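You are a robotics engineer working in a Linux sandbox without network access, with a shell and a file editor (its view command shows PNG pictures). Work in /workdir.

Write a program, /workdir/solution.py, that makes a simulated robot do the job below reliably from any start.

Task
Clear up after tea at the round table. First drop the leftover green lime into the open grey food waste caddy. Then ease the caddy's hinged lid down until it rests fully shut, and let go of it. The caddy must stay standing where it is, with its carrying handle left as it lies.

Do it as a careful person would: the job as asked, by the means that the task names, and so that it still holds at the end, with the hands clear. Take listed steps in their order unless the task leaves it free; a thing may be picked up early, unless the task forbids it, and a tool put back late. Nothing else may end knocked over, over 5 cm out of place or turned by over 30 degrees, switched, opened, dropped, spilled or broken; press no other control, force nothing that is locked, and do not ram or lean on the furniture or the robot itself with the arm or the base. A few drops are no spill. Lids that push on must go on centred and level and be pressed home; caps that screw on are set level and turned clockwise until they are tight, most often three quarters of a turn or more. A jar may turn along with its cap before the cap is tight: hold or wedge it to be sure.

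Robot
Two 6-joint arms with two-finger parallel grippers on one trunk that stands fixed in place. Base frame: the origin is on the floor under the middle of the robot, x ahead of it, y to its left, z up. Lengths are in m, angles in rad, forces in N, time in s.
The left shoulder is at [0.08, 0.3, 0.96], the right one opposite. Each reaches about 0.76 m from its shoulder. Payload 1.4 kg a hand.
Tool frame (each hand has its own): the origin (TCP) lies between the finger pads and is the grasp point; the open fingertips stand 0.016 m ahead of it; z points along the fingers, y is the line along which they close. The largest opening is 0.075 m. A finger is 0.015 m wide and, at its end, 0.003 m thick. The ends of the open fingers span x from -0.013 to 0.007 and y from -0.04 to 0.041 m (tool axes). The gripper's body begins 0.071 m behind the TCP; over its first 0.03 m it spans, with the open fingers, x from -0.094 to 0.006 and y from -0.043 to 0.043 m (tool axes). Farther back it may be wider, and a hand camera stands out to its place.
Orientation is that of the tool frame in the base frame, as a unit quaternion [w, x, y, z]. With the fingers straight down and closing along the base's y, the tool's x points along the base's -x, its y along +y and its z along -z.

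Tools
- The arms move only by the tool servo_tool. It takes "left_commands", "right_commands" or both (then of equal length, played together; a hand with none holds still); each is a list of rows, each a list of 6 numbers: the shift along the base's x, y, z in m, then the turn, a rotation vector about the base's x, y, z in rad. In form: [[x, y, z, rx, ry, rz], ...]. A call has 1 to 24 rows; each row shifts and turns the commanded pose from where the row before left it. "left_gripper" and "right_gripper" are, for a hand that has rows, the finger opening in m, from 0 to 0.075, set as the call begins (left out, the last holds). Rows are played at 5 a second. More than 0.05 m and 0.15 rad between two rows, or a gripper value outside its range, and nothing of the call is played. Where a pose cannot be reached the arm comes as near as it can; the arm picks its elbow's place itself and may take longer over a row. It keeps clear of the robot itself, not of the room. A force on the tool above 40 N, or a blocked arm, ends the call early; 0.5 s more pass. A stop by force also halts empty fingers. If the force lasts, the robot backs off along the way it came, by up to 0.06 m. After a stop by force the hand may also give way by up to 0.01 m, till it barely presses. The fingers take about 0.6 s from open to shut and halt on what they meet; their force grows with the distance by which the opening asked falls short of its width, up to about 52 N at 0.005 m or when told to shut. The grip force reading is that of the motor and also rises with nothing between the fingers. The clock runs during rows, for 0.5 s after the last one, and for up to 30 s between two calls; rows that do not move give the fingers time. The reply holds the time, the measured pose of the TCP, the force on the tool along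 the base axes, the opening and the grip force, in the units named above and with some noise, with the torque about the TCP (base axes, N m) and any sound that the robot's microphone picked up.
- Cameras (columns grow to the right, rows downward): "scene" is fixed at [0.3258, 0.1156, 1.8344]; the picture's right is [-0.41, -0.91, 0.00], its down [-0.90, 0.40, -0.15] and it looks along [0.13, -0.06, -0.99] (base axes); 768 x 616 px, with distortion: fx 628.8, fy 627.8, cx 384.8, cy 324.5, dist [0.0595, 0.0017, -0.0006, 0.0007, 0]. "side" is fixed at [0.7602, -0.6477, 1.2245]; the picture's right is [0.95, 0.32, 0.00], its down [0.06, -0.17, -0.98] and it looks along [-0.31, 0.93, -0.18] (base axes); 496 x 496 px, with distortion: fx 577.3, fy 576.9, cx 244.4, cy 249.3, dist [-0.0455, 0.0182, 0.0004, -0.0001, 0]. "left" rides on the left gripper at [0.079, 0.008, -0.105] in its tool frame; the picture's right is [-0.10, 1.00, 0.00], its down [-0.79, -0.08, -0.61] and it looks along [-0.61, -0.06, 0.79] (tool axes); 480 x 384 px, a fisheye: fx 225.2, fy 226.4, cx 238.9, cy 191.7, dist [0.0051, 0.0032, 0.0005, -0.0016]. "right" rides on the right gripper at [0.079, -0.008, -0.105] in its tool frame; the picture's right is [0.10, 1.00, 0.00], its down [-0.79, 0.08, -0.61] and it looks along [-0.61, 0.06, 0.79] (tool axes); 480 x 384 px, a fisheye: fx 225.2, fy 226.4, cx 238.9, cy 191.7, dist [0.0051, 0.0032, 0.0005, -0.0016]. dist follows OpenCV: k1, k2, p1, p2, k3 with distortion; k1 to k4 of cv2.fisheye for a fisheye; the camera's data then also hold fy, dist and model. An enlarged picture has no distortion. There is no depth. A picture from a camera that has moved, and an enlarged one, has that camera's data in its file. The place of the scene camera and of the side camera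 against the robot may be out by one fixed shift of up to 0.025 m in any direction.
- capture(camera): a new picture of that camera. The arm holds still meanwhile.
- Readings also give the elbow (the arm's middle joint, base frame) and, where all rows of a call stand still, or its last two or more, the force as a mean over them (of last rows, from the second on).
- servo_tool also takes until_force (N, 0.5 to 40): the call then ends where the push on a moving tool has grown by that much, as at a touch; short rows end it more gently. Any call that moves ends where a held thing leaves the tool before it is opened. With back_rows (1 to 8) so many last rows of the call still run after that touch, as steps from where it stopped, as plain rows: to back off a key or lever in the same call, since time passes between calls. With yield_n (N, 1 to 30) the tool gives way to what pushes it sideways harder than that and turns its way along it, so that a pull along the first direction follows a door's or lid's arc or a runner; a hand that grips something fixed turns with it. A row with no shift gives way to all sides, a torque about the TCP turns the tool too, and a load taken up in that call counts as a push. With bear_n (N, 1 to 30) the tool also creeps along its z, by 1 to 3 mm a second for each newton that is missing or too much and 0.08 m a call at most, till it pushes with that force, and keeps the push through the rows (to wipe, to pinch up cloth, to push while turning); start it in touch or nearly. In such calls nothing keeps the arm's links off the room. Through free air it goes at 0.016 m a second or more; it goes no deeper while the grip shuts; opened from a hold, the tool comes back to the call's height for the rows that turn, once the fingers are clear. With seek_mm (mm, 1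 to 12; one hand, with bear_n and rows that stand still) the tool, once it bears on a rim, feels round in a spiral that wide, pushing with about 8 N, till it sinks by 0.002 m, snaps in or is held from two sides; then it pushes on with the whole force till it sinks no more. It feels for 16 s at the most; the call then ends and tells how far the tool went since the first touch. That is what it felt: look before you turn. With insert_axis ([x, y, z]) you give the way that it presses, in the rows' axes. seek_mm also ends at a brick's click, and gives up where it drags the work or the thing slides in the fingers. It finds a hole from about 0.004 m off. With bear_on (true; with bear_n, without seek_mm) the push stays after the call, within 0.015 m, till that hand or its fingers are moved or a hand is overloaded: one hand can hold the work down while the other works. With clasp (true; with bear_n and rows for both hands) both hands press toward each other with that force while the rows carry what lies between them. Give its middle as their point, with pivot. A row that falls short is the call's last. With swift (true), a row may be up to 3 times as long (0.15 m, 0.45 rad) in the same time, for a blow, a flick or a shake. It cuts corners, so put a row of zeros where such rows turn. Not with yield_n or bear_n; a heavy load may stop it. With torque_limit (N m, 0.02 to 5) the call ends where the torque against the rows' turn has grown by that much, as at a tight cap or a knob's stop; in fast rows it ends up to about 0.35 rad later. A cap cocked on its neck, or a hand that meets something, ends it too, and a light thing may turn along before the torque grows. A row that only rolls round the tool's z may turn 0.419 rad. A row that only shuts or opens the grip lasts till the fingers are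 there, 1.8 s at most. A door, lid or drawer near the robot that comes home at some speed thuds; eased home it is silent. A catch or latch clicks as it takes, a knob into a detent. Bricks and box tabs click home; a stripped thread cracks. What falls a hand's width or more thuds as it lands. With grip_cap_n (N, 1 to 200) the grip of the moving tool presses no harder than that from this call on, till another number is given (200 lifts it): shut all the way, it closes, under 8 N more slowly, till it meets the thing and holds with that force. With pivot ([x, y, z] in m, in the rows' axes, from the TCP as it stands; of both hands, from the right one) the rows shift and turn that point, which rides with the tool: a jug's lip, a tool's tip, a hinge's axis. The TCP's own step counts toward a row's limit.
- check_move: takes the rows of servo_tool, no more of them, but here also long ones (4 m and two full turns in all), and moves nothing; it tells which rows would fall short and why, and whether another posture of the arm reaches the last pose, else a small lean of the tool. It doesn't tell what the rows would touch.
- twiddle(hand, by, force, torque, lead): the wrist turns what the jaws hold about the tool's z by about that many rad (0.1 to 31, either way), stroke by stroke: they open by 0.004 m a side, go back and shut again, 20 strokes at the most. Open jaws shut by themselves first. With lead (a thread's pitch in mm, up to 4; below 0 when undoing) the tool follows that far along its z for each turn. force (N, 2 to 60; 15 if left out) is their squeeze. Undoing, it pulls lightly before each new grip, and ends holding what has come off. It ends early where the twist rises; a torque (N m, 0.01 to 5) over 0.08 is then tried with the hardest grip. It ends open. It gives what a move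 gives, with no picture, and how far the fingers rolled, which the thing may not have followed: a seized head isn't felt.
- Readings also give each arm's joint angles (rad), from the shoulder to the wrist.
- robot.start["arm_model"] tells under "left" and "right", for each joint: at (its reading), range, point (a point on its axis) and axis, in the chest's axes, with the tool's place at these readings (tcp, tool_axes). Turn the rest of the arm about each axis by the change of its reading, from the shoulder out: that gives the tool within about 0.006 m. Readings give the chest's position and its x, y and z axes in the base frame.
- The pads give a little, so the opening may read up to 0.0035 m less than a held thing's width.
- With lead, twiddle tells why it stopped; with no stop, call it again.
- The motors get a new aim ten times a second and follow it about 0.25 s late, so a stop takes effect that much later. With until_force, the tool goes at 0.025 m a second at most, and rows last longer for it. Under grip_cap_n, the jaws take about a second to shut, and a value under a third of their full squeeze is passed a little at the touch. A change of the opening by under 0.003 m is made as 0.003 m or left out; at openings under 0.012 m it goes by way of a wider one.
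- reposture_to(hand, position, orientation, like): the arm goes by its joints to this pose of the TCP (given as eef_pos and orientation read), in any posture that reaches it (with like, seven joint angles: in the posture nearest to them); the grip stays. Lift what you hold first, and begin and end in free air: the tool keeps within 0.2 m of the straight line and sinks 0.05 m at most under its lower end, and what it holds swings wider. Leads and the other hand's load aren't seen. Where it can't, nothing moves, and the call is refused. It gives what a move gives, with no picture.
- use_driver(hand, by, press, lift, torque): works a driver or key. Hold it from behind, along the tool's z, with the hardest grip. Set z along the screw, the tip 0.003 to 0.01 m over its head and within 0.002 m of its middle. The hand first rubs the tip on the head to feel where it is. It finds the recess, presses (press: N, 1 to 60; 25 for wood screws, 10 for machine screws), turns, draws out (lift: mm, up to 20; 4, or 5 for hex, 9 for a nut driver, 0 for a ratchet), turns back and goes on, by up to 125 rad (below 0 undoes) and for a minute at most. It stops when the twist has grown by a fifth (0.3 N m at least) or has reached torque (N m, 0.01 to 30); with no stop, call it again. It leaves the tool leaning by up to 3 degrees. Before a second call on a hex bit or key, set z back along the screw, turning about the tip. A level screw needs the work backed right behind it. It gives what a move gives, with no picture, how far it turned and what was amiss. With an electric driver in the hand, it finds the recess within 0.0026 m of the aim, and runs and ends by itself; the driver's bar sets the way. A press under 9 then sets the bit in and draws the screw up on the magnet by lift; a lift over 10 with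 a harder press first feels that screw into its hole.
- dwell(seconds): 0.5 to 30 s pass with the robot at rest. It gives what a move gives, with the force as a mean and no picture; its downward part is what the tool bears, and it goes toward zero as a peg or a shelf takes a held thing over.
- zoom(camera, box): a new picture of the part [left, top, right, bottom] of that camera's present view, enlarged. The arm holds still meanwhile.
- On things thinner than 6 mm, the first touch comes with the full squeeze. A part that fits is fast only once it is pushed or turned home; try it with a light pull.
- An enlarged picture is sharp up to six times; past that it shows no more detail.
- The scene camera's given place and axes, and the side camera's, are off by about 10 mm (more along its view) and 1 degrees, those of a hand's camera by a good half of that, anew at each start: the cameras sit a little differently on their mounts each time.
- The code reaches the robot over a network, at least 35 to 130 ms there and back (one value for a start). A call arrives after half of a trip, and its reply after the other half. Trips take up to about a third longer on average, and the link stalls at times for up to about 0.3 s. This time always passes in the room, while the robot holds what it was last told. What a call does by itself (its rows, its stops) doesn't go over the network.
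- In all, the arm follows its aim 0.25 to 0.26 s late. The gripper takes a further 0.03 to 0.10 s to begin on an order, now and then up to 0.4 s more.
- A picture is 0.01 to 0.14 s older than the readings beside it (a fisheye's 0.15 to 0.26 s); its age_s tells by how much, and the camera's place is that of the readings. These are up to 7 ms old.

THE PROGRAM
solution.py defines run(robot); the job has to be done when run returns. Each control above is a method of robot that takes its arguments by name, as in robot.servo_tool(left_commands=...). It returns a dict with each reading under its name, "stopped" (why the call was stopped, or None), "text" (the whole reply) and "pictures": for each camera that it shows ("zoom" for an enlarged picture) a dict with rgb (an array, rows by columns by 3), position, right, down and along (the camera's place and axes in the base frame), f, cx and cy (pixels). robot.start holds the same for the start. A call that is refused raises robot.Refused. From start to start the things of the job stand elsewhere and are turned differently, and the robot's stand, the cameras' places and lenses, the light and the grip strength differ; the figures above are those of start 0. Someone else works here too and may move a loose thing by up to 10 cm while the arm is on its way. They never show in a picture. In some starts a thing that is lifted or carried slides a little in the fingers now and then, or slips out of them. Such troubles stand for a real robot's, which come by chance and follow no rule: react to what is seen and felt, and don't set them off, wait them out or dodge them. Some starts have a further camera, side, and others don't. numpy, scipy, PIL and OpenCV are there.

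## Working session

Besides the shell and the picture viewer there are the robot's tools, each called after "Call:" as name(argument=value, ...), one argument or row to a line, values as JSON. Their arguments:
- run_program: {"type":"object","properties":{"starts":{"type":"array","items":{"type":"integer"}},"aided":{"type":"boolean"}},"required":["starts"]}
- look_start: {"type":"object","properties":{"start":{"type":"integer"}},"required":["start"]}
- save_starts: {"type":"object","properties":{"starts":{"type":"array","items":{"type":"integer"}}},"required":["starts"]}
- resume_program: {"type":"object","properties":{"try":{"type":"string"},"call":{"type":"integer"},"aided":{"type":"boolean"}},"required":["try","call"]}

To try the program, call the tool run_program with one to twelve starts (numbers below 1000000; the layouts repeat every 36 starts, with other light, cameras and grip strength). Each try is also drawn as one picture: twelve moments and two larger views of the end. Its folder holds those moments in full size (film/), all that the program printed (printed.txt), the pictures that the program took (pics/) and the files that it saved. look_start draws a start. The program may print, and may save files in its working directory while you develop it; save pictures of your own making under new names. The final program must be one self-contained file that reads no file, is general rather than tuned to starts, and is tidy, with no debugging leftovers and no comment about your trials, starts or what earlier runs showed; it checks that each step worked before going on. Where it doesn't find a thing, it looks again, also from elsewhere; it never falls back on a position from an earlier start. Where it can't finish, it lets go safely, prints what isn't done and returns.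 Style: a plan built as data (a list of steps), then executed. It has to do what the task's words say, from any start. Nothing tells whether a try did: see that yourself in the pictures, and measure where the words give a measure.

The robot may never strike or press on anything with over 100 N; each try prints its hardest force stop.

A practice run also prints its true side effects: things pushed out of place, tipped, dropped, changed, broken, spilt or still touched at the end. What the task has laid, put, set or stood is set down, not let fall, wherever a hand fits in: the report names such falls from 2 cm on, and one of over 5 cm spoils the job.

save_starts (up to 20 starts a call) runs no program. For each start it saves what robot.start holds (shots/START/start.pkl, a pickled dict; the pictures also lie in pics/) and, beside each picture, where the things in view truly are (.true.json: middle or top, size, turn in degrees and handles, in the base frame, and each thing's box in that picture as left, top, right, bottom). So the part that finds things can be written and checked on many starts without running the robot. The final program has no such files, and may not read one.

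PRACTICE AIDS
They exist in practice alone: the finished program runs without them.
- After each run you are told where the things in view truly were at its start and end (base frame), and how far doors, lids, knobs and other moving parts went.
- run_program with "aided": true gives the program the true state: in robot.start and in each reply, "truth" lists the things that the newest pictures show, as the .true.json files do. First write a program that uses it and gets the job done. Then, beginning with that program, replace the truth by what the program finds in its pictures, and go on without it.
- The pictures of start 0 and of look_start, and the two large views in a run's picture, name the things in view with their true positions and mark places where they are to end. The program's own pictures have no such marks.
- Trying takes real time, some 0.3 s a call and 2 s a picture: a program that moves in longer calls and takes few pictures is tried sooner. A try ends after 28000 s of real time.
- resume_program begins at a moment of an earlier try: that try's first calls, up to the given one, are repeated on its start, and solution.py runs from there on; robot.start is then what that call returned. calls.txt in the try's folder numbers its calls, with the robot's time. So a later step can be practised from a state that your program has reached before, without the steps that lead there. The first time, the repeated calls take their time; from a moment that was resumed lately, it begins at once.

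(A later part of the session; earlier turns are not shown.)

```bash
cd /workdir; cat dev/summ.py; python dev/summ.py 034; grep -c thud runs/034_*/log.txt; grep -h -E "thud|click|SHORT" runs/034_*/log.txt | cut -c1-220
```

```text
import sys,re,glob
for d in sorted(glob.glob('/workdir/runs/%s_start*'%sys.argv[1]),key=lambda s:int(s.split('start')[-1])):
    L=open(d+'/log.txt').read().split('\n'); out=[]; step=''; lids=[]; fits={}; cad=None; n=0; fz=0
    for l in L:
        if l.startswith('## step'): step=l.split()[-1][:5]; continue
        if l.startswith('##'):
            if 'is shut' not in l: out.append('<'+l[3:70]+'>')
            continue
        m=re.match(r'\s+fit (\w+) caddy (\w+) match ([\d.]+) n (\d+)',l)
        if m: fits[(n,m[1])]=m[1][0]+('' if m[2]=='True' else '!')+m[3][2:]; continue
        m=re.match(r'\s+fit scene fing. (\w+) match ([\d.]+)',l)
        if m: fits[(n,'f')]='f'+('' if m[1]=='True' else '!')+m[2][2:]; continue
        m=re.match(r'(\d+) t[\d.]+ (.*?) [lr] \[.*?\] op (\S+) Fz (\S+) lid (\S+) (\[.*?\])? ?(\[.*?\])?(.*)',l)
        if not m: continue
        n=int(m[1])
        if m[5]!='None' and step=='ease_' and (not lids or abs(lids[-1]-float(m[5]))>0.2): lids.append(float(m[5]))
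        if step=='press': fz=max(fz,abs(float(m[4])))
        if m[6]:
            c=eval(m[6])
            if cad and max(abs(c[0]-cad[0]),abs(c[1]-cad[1]))>0.0015: out.append('%d:%s caddy moved %.0f,%.0f'%(n,step,1000*(c[0]-cad[0]),1000*(c[1]-cad[1])))
            cad=c
        if m[8].strip(): out.append('%d:%s %s'%(n,step,m[8].strip()[:40]))
    print(d.split('/')[-1][4:],'|',' '.join(fits.values()),'| lid',*lids,'| Fz',fz,'|','; '.join(out))
start1080 | s66 f80 l!55 r!58 s66 r57 s67 r52 s69 s68 s67 r67 s66 r59 s68 r64 s68 f82 r62 s69 f78 r52 s68 f!57 r58 s69 s69 r75 s66 | lid | Fz 2.5 | 37:drop_ thud; 92:press click
start1081 | s75 f74 l!60 r72 s75 l76 s75 l72 s77 s75 s75 f86 r67 s75 f91 r75 s75 f83 r81 s72 f77 r64 s64 f87 r56 s59 f87 r55 s65 r90 s65 | lid | Fz 2.6 | 37:drop_ thud; 93:press click
start1082 | s79 l61 r72 s79 r77 s80 r61 s79 s79 s79 f77 l71 s78 f77 l64 s79 f76 l62 s79 l63 s70 f76 l58 s71 f82 l53 s70 s68 r78 s71 | lid | Fz 2.8 | 38:drop_ thud; 94:press click
start1083 | s69 l64 r70 s70 l70 s71 f76 l73 s72 s70 s71 f76 r72 s70 f83 r67 s71 f86 r70 s65 f86 r70 s62 f74 r60 s61 r69 s59 s58 f73 r81 s56 | lid | Fz 4.2 | 38:drop_ thud; 92:press click
start1084 | s75 l81 r75 s75 r56 s75 r68 s76 s76 s76 f83 r58 s77 f82 r59 s78 r63 s80 f71 r61 s68 f79 r62 s69 f75 r64 s74 s77 r85 s69 | lid | Fz 2.8 | 38:drop_ thud; 95:press click
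start1085 | s76 l60 r72 s76 l69 s76 f74 l71 s76 s77 s78 f93 l60 s78 f92 l58 s76 f88 l60 s72 f89 l59 s62 f77 l61 s61 f85 l64 s66 s60 f79 l60 s69 | lid | Fz 2.7 | 37:drop_ thud; 89:press click
start1086 | s79 f75 l62 r60 s79 f65 l55 s79 l63 s76 s80 s79 f90 l59 s77 l61 s75 l68 s73 f79 l68 s65 l63 s66 f73 l62 s66 l81 s67 | lid | Fz 1.7 | 39:drop_ thud; 92:press click
start1087 | s73 l75 r78 s73 f88 l63 s74 f79 l64 s66 s72 s72 f94 l66 s73 f89 l66 s71 f72 l61 s77 l68 s66 f75 l71 s62 f80 l63 s63 l77 s61 | lid | Fz 2.4 | 38:drop_ thud; 93:press click
start1088 | s71 l!58 r64 s70 f75 l80 s72 f78 l74 s72 s72 s73 f87 l75 s72 f87 l88 s74 f80 l86 s73 f88 l66 s66 l69 s65 f68 l67 s69 l81 s68 | lid | Fz 2.9 | 37:drop_ thud; 87:press click
start1089 | s74 l59 r73 s74 l67 s75 l!00 s76 s74 s74 f93 l86 s74 f94 l92 s72 f91 l90 s73 f75 l59 f71 l72 f82 l71 s76 s85 f84 l78 s88 | lid | Fz 2.6 | 38:drop_ thud; 91:press click
start1090 | s68 l!51 r70 s69 l75 s69 l74 s71 s68 s67 l60 s67 l67 s66 l66 s70 f82 l60 s62 f83 l45 s66 f85 l46 s65 s78 l67 s64 | lid | Fz 3.0 | 39:drop_ thud; 94:press click
start1091 | s73 l!54 r66 s73 l82 s71 l!00 s81 s73 s73 l65 s75 l62 s74 l77 s65 f76 l48 s67 f87 l!37 s67 f83 l!23 s65 s74 l63 s67 | lid | Fz 2.7 | 42:drop_ thud; 98:press click
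runs/034_start1080/log.txt:1
runs/034_start1081/log.txt:1
runs/034_start1082/log.txt:1
runs/034_start1083/log.txt:1
runs/034_start1084/log.txt:1
runs/034_start1085/log.txt:1
runs/034_start1086/log.txt:1
runs/034_start1087/log.txt:1
runs/034_start1088/log.txt:1
runs/034_start1089/log.txt:1
runs/034_start1090/log.txt:1
runs/034_start1091/log.txt:1
37 t59.1 rows7 d[0. 0. 0.] r [0.56  0.043 0.952] op 0.0749 Fz -0.5 lid None   thud  
92 t164.5 rows24 d[0. 0. 0.] r [ 0.573 -0.024  0.957] op 0.0 Fz -0.1 lid None   click  
37 t52.2 rows7 d[0. 0. 0.] l [ 0.555 -0.15   0.984] op 0.0744 Fz -1.2 lid None   thud  
93 t163.9 rows24 d[0. 0. 0.] r [ 0.517 -0.117  0.942] op 0.0 Fz -0.9 lid None   click  
38 t54.0 rows7 d[0. 0. 0.] r [ 0.605 -0.127  0.922] op 0.075 Fz 0.5 lid None   thud  
94 t162.5 rows24 d[0. 0. 0.] r [ 0.55  -0.164  0.944] op 0.0 Fz -2.0 lid None   click  
38 t64.5 rows7 d[0. 0. 0.] l [ 0.533 -0.139  1.003] op 0.075 Fz -2.1 lid None   thud  
92 t171.9 rows24 d[0. 0. 0.] r [ 0.569 -0.188  0.945] op 0.0 Fz 0.5 lid None   click  
38 t54.9 rows7 d[0. 0. 0.] r [ 0.562 -0.043  0.93 ] op 0.0751 Fz -0.7 lid None   thud  
95 t164.3 rows24 d[0. 0. 0.] r [ 0.508 -0.018  0.952] op 0.0 Fz -0.7 lid None   click  
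37 t52.6 rows7 d[0. 0. 0.] l [0.618 0.038 0.954] op 0.075 Fz 0.4 lid None   thud  
89 t151.8 rows24 d[0. 0. 0.] l [0.576 0.002 0.945] op 0.0 Fz -0.9 lid None   click  
39 t60.8 rows7 d[0. 0. 0.] l [ 0.434 -0.036  0.913] op 0.075 Fz -1.1 lid None   thud  
92 t153.9 rows24 d[0. 0. 0.] l [ 0.402 -0.074  0.943] op 0.0 Fz 0.7 lid None   click  
38 t62.9 rows7 d[0. 0. 0.] l [ 0.53  -0.067  0.953] op 0.0748 Fz -0.1 lid None   thud  
93 t175.4 rows24 d[0. 0. 0.] l [ 0.495 -0.096  0.945] op 0.0 Fz -1.1 lid None   click  
37 t55.1 rows7 d[0. 0. 0.] l [ 0.495 -0.113  0.984] op 0.075 Fz -1.3 lid None   thud  
87 t143.7 rows24 d[0. 0. 0.] l [ 0.441 -0.113  0.965] op 0.0 Fz 1.1 lid None   click  
38 t52.9 rows7 d[0. 0. 0.] l [0.602 0.058 0.977] op 0.0749 Fz -1.4 lid None   thud  
91 t150.4 rows24 d[0. 0. 0.] l [0.555 0.059 0.951] op 0.0 Fz -1.1 lid None   click  
39 t62.8 rows7 d[0. 0. 0.] l [0.671 0.027 0.998] op 0.0749 Fz -0.4 lid None   thud  
94 t181.5 rows24 d[0. 0. 0.] l [ 0.63  -0.012  0.952] op 0.0 Fz -1.1 lid None   click  
42 t61.8 rows7 d[0. 0. 0.] l [0.646 0.021 0.976] op 0.0745 Fz 0.7 lid None   thud  
98 t176.4 rows24 d[0. 0. 0.] l [ 0.61  -0.019  0.955] op 0.0 Fz -2.3 lid None   click  
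```

View /workdir/runs/034_start1091/film.png

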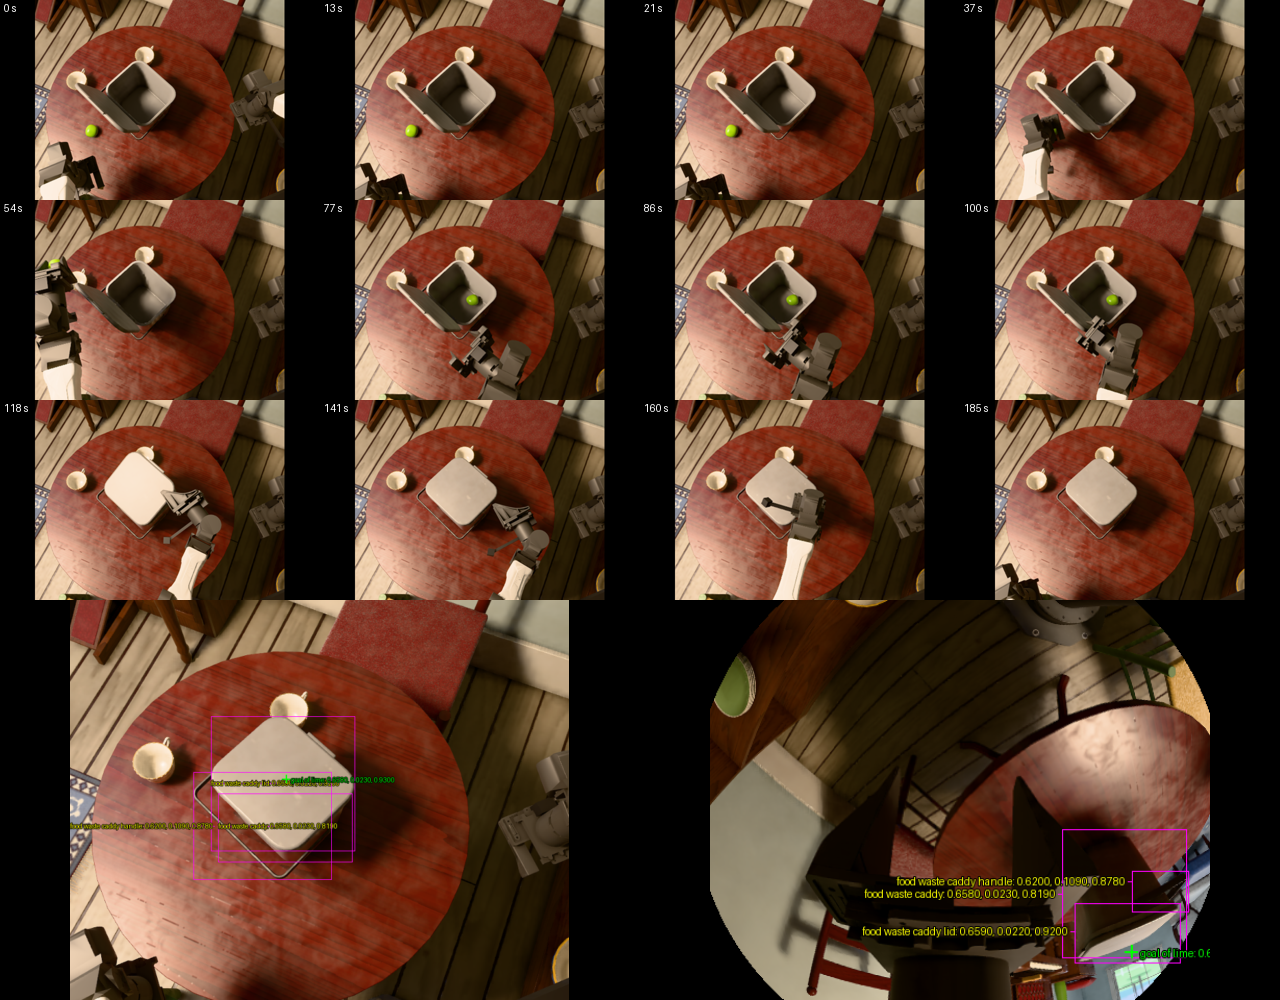

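Call:
run_program(
  starts=[1092,1093,1094,1095,1096,1097,1098,1099,1100,1101,1102,1103],
)

```text
start 1092: the program ran to its end; ended at 180 s after 100 calls; force stops 0; side effects: none; picture: runs/035_start1092/film.png
truly, at the start (base frame, m): lime middle [0.371, 0.047, 0.744], turned -56.0 degrees; food waste caddy middle [0.56, -0.137, 0.819], turned -78.0 degrees; food waste caddy lid middle [0.688, -0.11, 1.004], turned to 108.0 degrees (shut 0.0, open 108.0); food waste caddy handle middle [0.652, -0.118, 0.878], turned to -94.0 degrees (shut -94.0, open 94.0); cornflower teacup middle [0.8, -0.206, 0.754], turned -59.0 degrees
truly, at the end (base frame, m): lime middle [0.587, -0.092, 0.751], turned -95.0 degrees; food waste caddy middle [0.561, -0.136, 0.819], turned -79.0 degrees; food waste caddy lid middle [0.56, -0.136, 0.92], turned to -0.0 degrees (shut 0.0, open 108.0); food waste caddy handle middle [0.652, -0.118, 0.878], turned to -94.0 degrees (shut -94.0, open 94.0); cloth-bound book middle [0.059, -0.63, 0.995], turned 137.0 degrees; cloth-bound book middle [0.092, -0.662, 1.0], turned 134.0 degrees; cloth-bound book middle [0.122, -0.695, 1.006], turned 134.0 degrees; cloth-bound book middle [0.156, -0.727, 1.011], turned 134.0 degrees
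truly, parts that move: food waste caddy lid turns from 0 (shut) to 108 (open) degrees: 108 at the start, -0 to 108 on the way, -0 at the end; food waste caddy handle turns from -94 (shut) to 94 (open) degrees: -94 at the start, -94 to -94 on the way, -94 at the end
The lime is in the caddy, and the lid is shut.

start 1093: the program ran to its end; ended at 157 s after 93 calls; force stops 0; side effects: none; picture: runs/035_start1093/film.png
truly, at the start (base frame, m): lime middle [0.429, 0.066, 0.744], turned 162.0 degrees; food waste caddy middle [0.566, -0.118, 0.819], turned -26.0 degrees; food waste caddy lid middle [0.623, -0.001, 1.004], turned to 108.0 degrees (shut 0.0, open 108.0); food waste caddy handle middle [0.607, -0.034, 0.878], turned to -94.0 degrees (shut -94.0, open 94.0); cornflower teacup middle [0.758, -0.239, 0.754], turned -59.0 degrees
truly, at the end (base frame, m): lime middle [0.532, -0.137, 0.749], turned 61.0 degrees; food waste caddy middle [0.566, -0.119, 0.819], turned -26.0 degrees; food waste caddy lid middle [0.565, -0.12, 0.92], turned to -0.0 degrees (shut 0.0, open 108.0); food waste caddy handle middle [0.606, -0.035, 0.878], turned to -94.0 degrees (shut -94.0, open 94.0); cloth-bound book middle [0.057, -0.627, 1.0], turned 134.0 degrees; cloth-bound book middle [0.087, -0.66, 1.006], turned 134.0 degrees; cloth-bound book middle [0.024, -0.594, 0.995], turned 137.0 degrees; cornflower teacup middle [0.758, -0.239, 0.754], turned -59.0 degrees; cloth-bound book middle [0.121, -0.691, 1.011], turned 134.0 degrees; cloth-bound book middle [0.153, -0.724, 1.017], turned 135.0 degrees
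truly, parts that move: food waste caddy lid turns from 0 (shut) to 108 (open) degrees: 108 at the start, -0 to 108 on the way, -0 at the end; food waste caddy handle turns from -94 (shut) to 94 (open) degrees: -94 at the start, -94 to -94 on the way, -94 at the end
The lime is in the caddy, and the lid is shut.

start 1094: the program ran to its end; ended at 158 s after 96 calls; force stops 0; side effects: none; picture: runs/035_start1094/film.png
truly, at the start (base frame, m): lime middle [0.454, 0.215, 0.744], turned 135.0 degrees; food waste caddy middle [0.655, 0.095, 0.819], turned -37.0 degrees; food waste caddy lid middle [0.734, 0.198, 1.004], turned to 108.0 degrees (shut 0.0, open 108.0); food waste caddy handle middle [0.712, 0.169, 0.878], turned to -94.0 degrees (shut -94.0, open 94.0); marigold teacup middle [0.829, 0.275, 0.754], turned -43.0 degrees
truly, at the end (base frame, m): lime middle [0.73, 0.097, 0.749], turned 53.0 degrees; food waste caddy middle [0.656, 0.095, 0.819], turned -37.0 degrees; food waste caddy lid middle [0.655, 0.094, 0.92], turned to -0.0 degrees (shut 0.0, open 108.0); food waste caddy handle middle [0.712, 0.17, 0.878], turned to -94.0 degrees (shut -94.0, open 94.0); cloth-bound book middle [0.052, -0.624, 1.006], turned 134.0 degrees; cloth-bound book middle [0.086, -0.656, 1.011], turned 134.0 degrees; cloth-bound book middle [0.021, -0.592, 1.0], turned 134.0 degrees; cloth-bound book middle [0.118, -0.688, 1.017], turned 135.0 degrees; cloth-bound book middle [-0.012, -0.559, 0.995], turned 137.0 degrees; cloth-bound book middle [0.15, -0.722, 1.022], turned 136.0 degrees
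truly, parts that move: food waste caddy lid turns from 0 (shut) to 108 (open) degrees: 108 at the start, -0 to 108 on the way, -0 at the end; food waste caddy handle turns from -94 (shut) to 94 (open) degrees: -94 at the start, -94 to -94 on the way, -94 at the end
The lime is in the caddy, and the lid is shut.

start 1095: the program ran to its end; ended at 175 s after 95 calls; force stops 0; side effects: none; picture: runs/035_start1095/film.png
truly, at the start (base frame, m): lime middle [0.324, 0.122, 0.744], turned -42.0 degrees; food waste caddy middle [0.425, -0.045, 0.819], turned -37.0 degrees; food waste caddy lid middle [0.503, 0.06, 1.004], turned to 108.0 degrees (shut 0.0, open 108.0); food waste caddy handle middle [0.481, 0.031, 0.878], turned to -94.0 degrees (shut -94.0, open 94.0); cornflower teacup middle [0.644, -0.124, 0.754], turned -59.0 degrees
truly, at the end (base frame, m): lime middle [0.466, -0.04, 0.748], turned -101.0 degrees; food waste caddy middle [0.425, -0.044, 0.819], turned -37.0 degrees; food waste caddy lid middle [0.424, -0.045, 0.92], turned to -0.0 degrees (shut 0.0, open 108.0); food waste caddy handle middle [0.481, 0.03, 0.878], turned to -94.0 degrees (shut -94.0, open 94.0); cornflower teacup middle [0.644, -0.124, 0.754], turned -59.0 degrees; cloth-bound book middle [0.057, -0.627, 1.0], turned 134.0 degrees; cloth-bound book middle [0.024, -0.594, 0.995], turned 137.0 degrees; cloth-bound book middle [0.087, -0.66, 1.006], turned 134.0 degrees; cloth-bound book middle [0.121, -0.691, 1.011], turned 134.0 degrees; cloth-bound book middle [0.153, -0.724, 1.017], turned 135.0 degrees
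truly, parts that move: food waste caddy lid turns from 0 (shut) to 108 (open) degrees: 108 at the start, -0 to 108 on the way, -0 at the end; food waste caddy handle turns from -94 (shut) to 94 (open) degrees: -94 at the start, -94 to -94 on the way, -94 at the end
The lime is in the caddy, and the lid is shut.

start 1096: the program ran to its end; ended at 191 s after 118 calls; force stops 0; side effects: none; picture: runs/035_start1096/film.png
truly, at the start (base frame, m): lime middle [0.752, 0.059, 0.744], turned -98.0 degrees; food waste caddy middle [0.489, -0.06, 0.819], turned 158.0 degrees; food waste caddy lid middle [0.439, -0.181, 1.004], turned to 108.0 degrees (shut 0.0, open 108.0); cornflower teacup middle [0.369, -0.243, 0.754], turned -149.0 degrees; food waste caddy handle middle [0.453, -0.147, 0.878], turned to -94.0 degrees (shut -94.0, open 94.0); marigold teacup middle [0.735, -0.298, 0.754], turned -133.0 degrees
truly, at the end (base frame, m): lime middle [0.436, -0.026, 0.749], turned -146.0 degrees; food waste caddy middle [0.487, -0.06, 0.819], turned 158.0 degrees; food waste caddy lid middle [0.487, -0.059, 0.92], turned to -0.0 degrees (shut 0.0, open 108.0); cornflower teacup middle [0.369, -0.243, 0.754], turned -149.0 degrees; food waste caddy handle middle [0.452, -0.146, 0.878], turned to -94.0 degrees (shut -94.0, open 94.0); marigold teacup middle [0.735, -0.298, 0.754], turned -133.0 degrees
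truly, parts that move: food waste caddy lid turns from 0 (shut) to 108 (open) degrees: 108 at the start, -0 to 108 on the way, -0 at the end; food waste caddy handle turns from -94 (shut) to 94 (open) degrees: -94 at the start, -94 to -94 on the way, -94 at the end
The lime is in the caddy, and the lid is shut.

start 1097: the program ran to its end; ended at 170 s after 96 calls; force stops 0; side effects: none; picture: runs/035_start1097/film.png
truly, at the start (base frame, m): lime middle [0.451, 0.07, 0.744], turned -42.0 degrees; food waste caddy middle [0.593, -0.155, 0.819], turned 16.0 degrees; food waste caddy lid middle [0.558, -0.029, 1.004], turned to 108.0 degrees (shut 0.0, open 108.0); food waste caddy handle middle [0.568, -0.065, 0.878], turned to -94.0 degrees (shut -94.0, open 94.0); cornflower teacup middle [0.784, -0.265, 0.754], turned -59.0 degrees
truly, at the end (base frame, m): lime middle [0.639, -0.144, 0.749], turned -83.0 degrees; food waste caddy middle [0.595, -0.155, 0.819], turned 16.0 degrees; food waste caddy lid middle [0.595, -0.156, 0.92], turned to -0.0 degrees (shut 0.0, open 108.0); food waste caddy handle middle [0.57, -0.064, 0.878], turned to -94.0 degrees (shut -94.0, open 94.0); cloth-bound book middle [0.057, -0.627, 1.0], turned 134.0 degrees; cloth-bound book middle [0.024, -0.594, 0.995], turned 137.0 degrees; cloth-bound book middle [0.087, -0.66, 1.006], turned 134.0 degrees; cloth-bound book middle [0.121, -0.691, 1.011], turned 134.0 degrees; cloth-bound book middle [0.153, -0.724, 1.017], turned 135.0 degrees
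truly, parts that move: food waste caddy lid turns from 0 (shut) to 108 (open) degrees: 108 at the start, -0 to 108 on the way, -0 at the end; food waste caddy handle turns from -94 (shut) to 94 (open) degrees: -94 at the start, -94 to -94 on the way, -94 at the end
The lime is in the caddy, and the lid is shut.

start 1098: the program ran to its end; ended at 154 s after 91 calls; force stops 0; side effects: none; picture: runs/035_start1098/film.png
truly, at the start (base frame, m): lime middle [0.43, 0.173, 0.744], turned 152.0 degrees; food waste caddy middle [0.658, 0.092, 0.819], turned -45.0 degrees; food waste caddy lid middle [0.75, 0.184, 1.004], turned to 108.0 degrees (shut 0.0, open 108.0); food waste caddy handle middle [0.724, 0.158, 0.878], turned to -94.0 degrees (shut -94.0, open 94.0); marigold teacup middle [0.829, 0.275, 0.754], turned -43.0 degrees
truly, at the end (base frame, m): lime middle [0.619, 0.121, 0.749], turned 73.0 degrees; food waste caddy middle [0.655, 0.092, 0.819], turned -47.0 degrees; food waste caddy lid middle [0.654, 0.091, 0.92], turned to -0.0 degrees (shut 0.0, open 108.0); food waste caddy handle middle [0.723, 0.157, 0.878], turned to -94.0 degrees (shut -94.0, open 94.0); cloth-bound book middle [0.118, -0.688, 1.017], turned 135.0 degrees; cloth-bound book middle [0.15, -0.722, 1.022], turned 136.0 degrees
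truly, parts that move: food waste caddy lid turns from 0 (shut) to 108 (open) degrees: 108 at the start, -0 to 108 on the way, -0 at the end; food waste caddy handle turns from -94 (shut) to 94 (open) degrees: -94 at the start, -94 to -94 on the way, -94 at the end
The lime is in the caddy, and the lid is shut.

start 1099: the program ran to its end; ended at 158 s after 92 calls; force stops 0; side effects: none; picture: runs/035_start1099/film.png
truly, at the start (base frame, m): lime middle [0.347, 0.009, 0.744], turned 19.0 degrees; food waste caddy middle [0.613, -0.095, 0.819], turned -35.0 degrees; food waste caddy lid middle [0.687, 0.012, 1.004], turned to 108.0 degrees (shut 0.0, open 108.0); cornflower teacup middle [0.762, -0.242, 0.754], turned -59.0 degrees; food waste caddy handle middle [0.667, -0.019, 0.878], turned to -94.0 degrees (shut -94.0, open 94.0)
truly, at the end (base frame, m): lime middle [0.603, -0.048, 0.751], turned 6.0 degrees; food waste caddy middle [0.612, -0.095, 0.819], turned -35.0 degrees; food waste caddy lid middle [0.612, -0.096, 0.92], turned to -0.0 degrees (shut 0.0, open 108.0); cornflower teacup middle [0.762, -0.242, 0.754], turned -59.0 degrees
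truly, parts that move: food waste caddy lid turns from 0 (shut) to 108 (open) degrees: 108 at the start, -0 to 108 on the way, -0 at the end; food waste caddy handle turns from -94 (shut) to 94 (open) degrees: -94 at the start, -94 to -94 on the way, -94 at the end
The lime is in the caddy, and the lid is shut.

start 1100: the program ran to its end; ended at 162 s after 97 calls; force stops 0; side effects: none; picture: runs/035_start1100/film.png
truly, at the start (base frame, m): lime middle [0.386, -0.022, 0.744], turned 141.0 degrees; food waste caddy middle [0.646, -0.079, 0.819], turned -125.0 degrees; food waste caddy lid middle [0.753, -0.153, 1.004], turned to 108.0 degrees (shut 0.0, open 108.0); food waste caddy handle middle [0.723, -0.133, 0.878], turned to -94.0 degrees (shut -94.0, open 94.0); cornflower teacup middle [0.777, -0.257, 0.754], turned -59.0 degrees
truly, at the end (base frame, m): lime middle [0.63, -0.012, 0.749], turned -92.0 degrees; food waste caddy middle [0.645, -0.08, 0.819], turned -124.0 degrees; food waste caddy lid middle [0.644, -0.079, 0.92], turned to -0.0 degrees (shut 0.0, open 108.0); food waste caddy handle middle [0.722, -0.132, 0.878], turned to -94.0 degrees (shut -94.0, open 94.0); cloth-bound book middle [0.057, -0.627, 1.0], turned 134.0 degrees; cloth-bound book middle [0.024, -0.594, 0.995], turned 137.0 degrees; cloth-bound book middle [0.087, -0.66, 1.006], turned 134.0 degrees; cloth-bound book middle [0.121, -0.691, 1.011], turned 134.0 degrees; cornflower teacup middle [0.777, -0.257, 0.754], turned -59.0 degrees
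truly, parts that move: food waste caddy lid turns from 0 (shut) to 108 (open) degrees: 108 at the start, -0 to 108 on the way, -0 at the end; food waste caddy handle turns from -94 (shut) to 94 (open) degrees: -94 at the start, -94 to -94 on the way, -94 at the end
The lime is in the caddy, and the lid is shut.

start 1101: the program ran to its end; ended at 156 s after 92 calls; force stops 0; side effects: none; picture: runs/035_start1101/film.png
truly, at the start (base frame, m): lime middle [0.36, 0.047, 0.744], turned 167.0 degrees; food waste caddy middle [0.601, -0.042, 0.819], turned -30.0 degrees; food waste caddy lid middle [0.665, 0.071, 1.004], turned to 108.0 degrees (shut 0.0, open 108.0); food waste caddy handle middle [0.647, 0.039, 0.878], turned to -94.0 degrees (shut -94.0, open 94.0); cornflower teacup middle [0.751, -0.184, 0.754], turned -59.0 degrees
truly, at the end (base frame, m): lime middle [0.61, 0.015, 0.749], turned 160.0 degrees; food waste caddy middle [0.602, -0.04, 0.819], turned -30.0 degrees; food waste caddy lid middle [0.602, -0.041, 0.92], turned to -0.0 degrees (shut 0.0, open 108.0); food waste caddy handle middle [0.649, 0.041, 0.878], turned to -94.0 degrees (shut -94.0, open 94.0); cloth-bound book middle [0.057, -0.627, 1.0], turned 134.0 degrees; cloth-bound book middle [0.087, -0.66, 1.006], turned 134.0 degrees; cloth-bound book middle [0.024, -0.594, 0.995], turned 137.0 degrees; cloth-bound book middle [0.121, -0.691, 1.011], turned 134.0 degrees; cloth-bound book middle [0.153, -0.724, 1.017], turned 135.0 degrees; cornflower teacup middle [0.751, -0.184, 0.754], turned -59.0 degrees
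truly, parts that move: food waste caddy lid turns from 0 (shut) to 108 (open) degrees: 108 at the start, -0 to 108 on the way, -0 at the end; food waste caddy handle turns from -94 (shut) to 94 (open) degrees: -94 at the start, -94 to -94 on the way, -94 at the end
The lime is in the caddy, and the lid is shut.

start 1102: the program ran to its end; ended at 164 s after 95 calls; force stops 0; side effects: none; picture: runs/035_start1102/film.png
truly, at the start (base frame, m): lime middle [0.457, -0.029, 0.744], turned -129.0 degrees; food waste caddy middle [0.652, 0.013, 0.819], turned -123.0 degrees; food waste caddy lid middle [0.762, -0.058, 1.004], turned to 108.0 degrees (shut 0.0, open 108.0); food waste caddy handle middle [0.731, -0.038, 0.878], turned to -94.0 degrees (shut -94.0, open 94.0); cornflower teacup middle [0.796, -0.139, 0.754], turned -59.0 degrees
truly, at the end (base frame, m): lime middle [0.7, 0.003, 0.749], turned -88.0 degrees; food waste caddy middle [0.652, 0.012, 0.819], turned -122.0 degrees; food waste caddy lid middle [0.651, 0.013, 0.92], turned to -0.0 degrees (shut 0.0, open 108.0)
truly, parts that move: food waste caddy lid turns from 0 (shut) to 108 (open) degrees: 108 at the start, -0 to 108 on the way, -0 at the end; food waste caddy handle turns from -94 (shut) to 94 (open) degrees: -94 at the start, -94 to -94 on the way, -94 at the end
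The lime is in the caddy, and the lid is shut.

start 1103: the program ran to its end; ended at 173 s after 97 calls; force stops 0; side effects: none; picture: runs/035_start1103/film.png
truly, at the start (base frame, m): lime middle [0.477, 0.256, 0.744], turned -25.0 degrees; food waste caddy middle [0.486, -0.049, 0.819], turned -35.0 degrees; food waste caddy lid middle [0.561, 0.057, 1.004], turned to 108.0 degrees (shut 0.0, open 108.0); food waste caddy handle middle [0.54, 0.028, 0.878], turned to -94.0 degrees (shut -94.0, open 94.0); cornflower teacup middle [0.762, -0.102, 0.754], turned -59.0 degrees; marigold teacup middle [0.829, 0.275, 0.754], turned -43.0 degrees
truly, at the end (base frame, m): lime middle [0.446, -0.07, 0.749], turned -72.0 degrees; food waste caddy middle [0.485, -0.049, 0.819], turned -36.0 degrees; food waste caddy lid middle [0.484, -0.05, 0.92], turned to -0.0 degrees (shut 0.0, open 108.0); food waste caddy handle middle [0.539, 0.027, 0.878], turned to -94.0 degrees (shut -94.0, open 94.0); cloth-bound book middle [0.052, -0.624, 1.006], turned 134.0 degrees; cloth-bound book middle [0.086, -0.656, 1.011], turned 134.0 degrees; cloth-bound book middle [0.021, -0.592, 1.0], turned 134.0 degrees; cloth-bound book middle [0.118, -0.688, 1.017], turned 135.0 degrees; cloth-bound book middle [-0.012, -0.559, 0.995], turned 137.0 degrees; cloth-bound book middle [0.15, -0.722, 1.022], turned 136.0 degrees
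truly, parts that move: food waste caddy lid turns from 0 (shut) to 108 (open) degrees: 108 at the start, -0 to 108 on the way, -0 at the end; food waste caddy handle turns from -94 (shut) to 94 (open) degrees: -94 at the start, -94 to -94 on the way, -94 at the end
The lime is in the caddy, and the lid is shut.
```

```bash
cd /workdir; python dev/summ.py 035; cp -r src /tmp/src_035
```

```text
start1092 | s68 l76 r71 s69 r70 s69 r79 s73 s71 s70 f85 l87 s72 f80 l90 s73 f77 l89 s72 f84 l71 s60 f73 l65 s65 f70 l65 s65 s72 r84 s74 | lid | Fz 3.3 | 38:drop_ thud; 96:press click
start1093 | s77 f98 l62 r76 s77 l70 s77 l68 s79 s77 s77 f95 l59 s77 f97 l59 s77 l64 s82 f84 l61 s70 f80 l56 s63 f71 l62 s71 s75 r89 s78 | lid | Fz 3.4 | 37:drop_ thud; 89:press click
start1094 | s75 f70 l55 r67 s76 l!00 s76 l!00 s72 s75 s75 f82 l66 s72 f83 l65 s73 f79 l63 s73 l60 s66 f80 l60 s67 f83 l60 s63 l73 s63 | lid | Fz 2.6 | 38:drop_ thud; 92:press click
start1095 | s77 f73 l68 r!51 s77 f!62 l49 s77 f69 l52 s78 s77 s77 f90 l61 s75 f96 l61 s72 f89 l59 s83 f87 l48 s70 f71 l64 f73 l64 s59 l88 s75 | lid | Fz 2.2 | 38:drop_ thud; 91:press click
start1096 | s74 l64 r56 s74 f81 l!00 s75 f78 l!00 l72 s75 l70 s77 s75 s75 l60 s76 l67 s78 l69 s80 l53 s80 l68 s80 f77 l60 s80 l90 s88 | lid | Fz 1.7 | 61:drop_ thud; 114:press click
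start1097 | s70 f82 l72 r76 s69 r64 s70 r70 s76 s70 s69 r58 s67 r63 s67 r61 s69 f90 r58 s59 f89 r65 s63 f80 r65 s60 s62 r92 s56 | lid | Fz 3.0 | 37:drop_ thud; 92:press click
start1098 | s68 l58 r57 s68 l72 s68 l81 s62 s69 s69 f75 l71 s70 f77 l73 s72 f72 l68 s72 l73 s65 l71 s63 f69 l72 s60 l95 s51 | lid | Fz 3.0 | 37:drop_ thud; 87:press click
start1099 | s73 f89 l71 r78 s74 r47 s72 r63 s73 s74 s73 f74 r82 s74 f72 r82 s71 f79 r82 s72 f75 r65 s70 r54 s66 f71 r!38 s64 s65 r79 s64 | lid | Fz 2.5 | 37:drop_ thud; 88:press click
start1100 | s66 f93 l83 r68 s66 r!37 s66 r43 s68 s67 s67 f79 r63 s66 f74 r73 s67 r75 s67 r67 s55 f72 r68 s55 f76 r63 s54 s60 r88 s!48 l61 | lid | Fz 2.7 | 40:drop_ thud; 90:press click
start1101 | s76 l74 r57 s76 r55 s75 r!39 s74 s79 s78 f91 l60 s77 f86 l66 s76 f85 l70 s82 l72 s74 f70 l69 s71 f76 l67 s71 s67 l65 s70 | lid | Fz 2.8 | 37:drop_ thud; 88:press click
start1102 | s71 l63 r70 s71 l57 s72 l68 s71 s71 s71 r74 s72 r56 s73 r65 s76 r73 s71 r!41 s74 f68 r47 s68 r76 s63 | lid | Fz 2.4 | 37:drop_ thud; 91:press click
start1103 | s74 l70 r63 s74 l56 s74 l61 s79 s72 s73 f90 l54 s72 f94 l60 s72 f83 l56 s82 f80 l59 s66 f81 l65 s71 f85 l68 s66 s78 l90 s81 | lid | Fz 3.9 | 38:drop_ thud; 93:press click
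```

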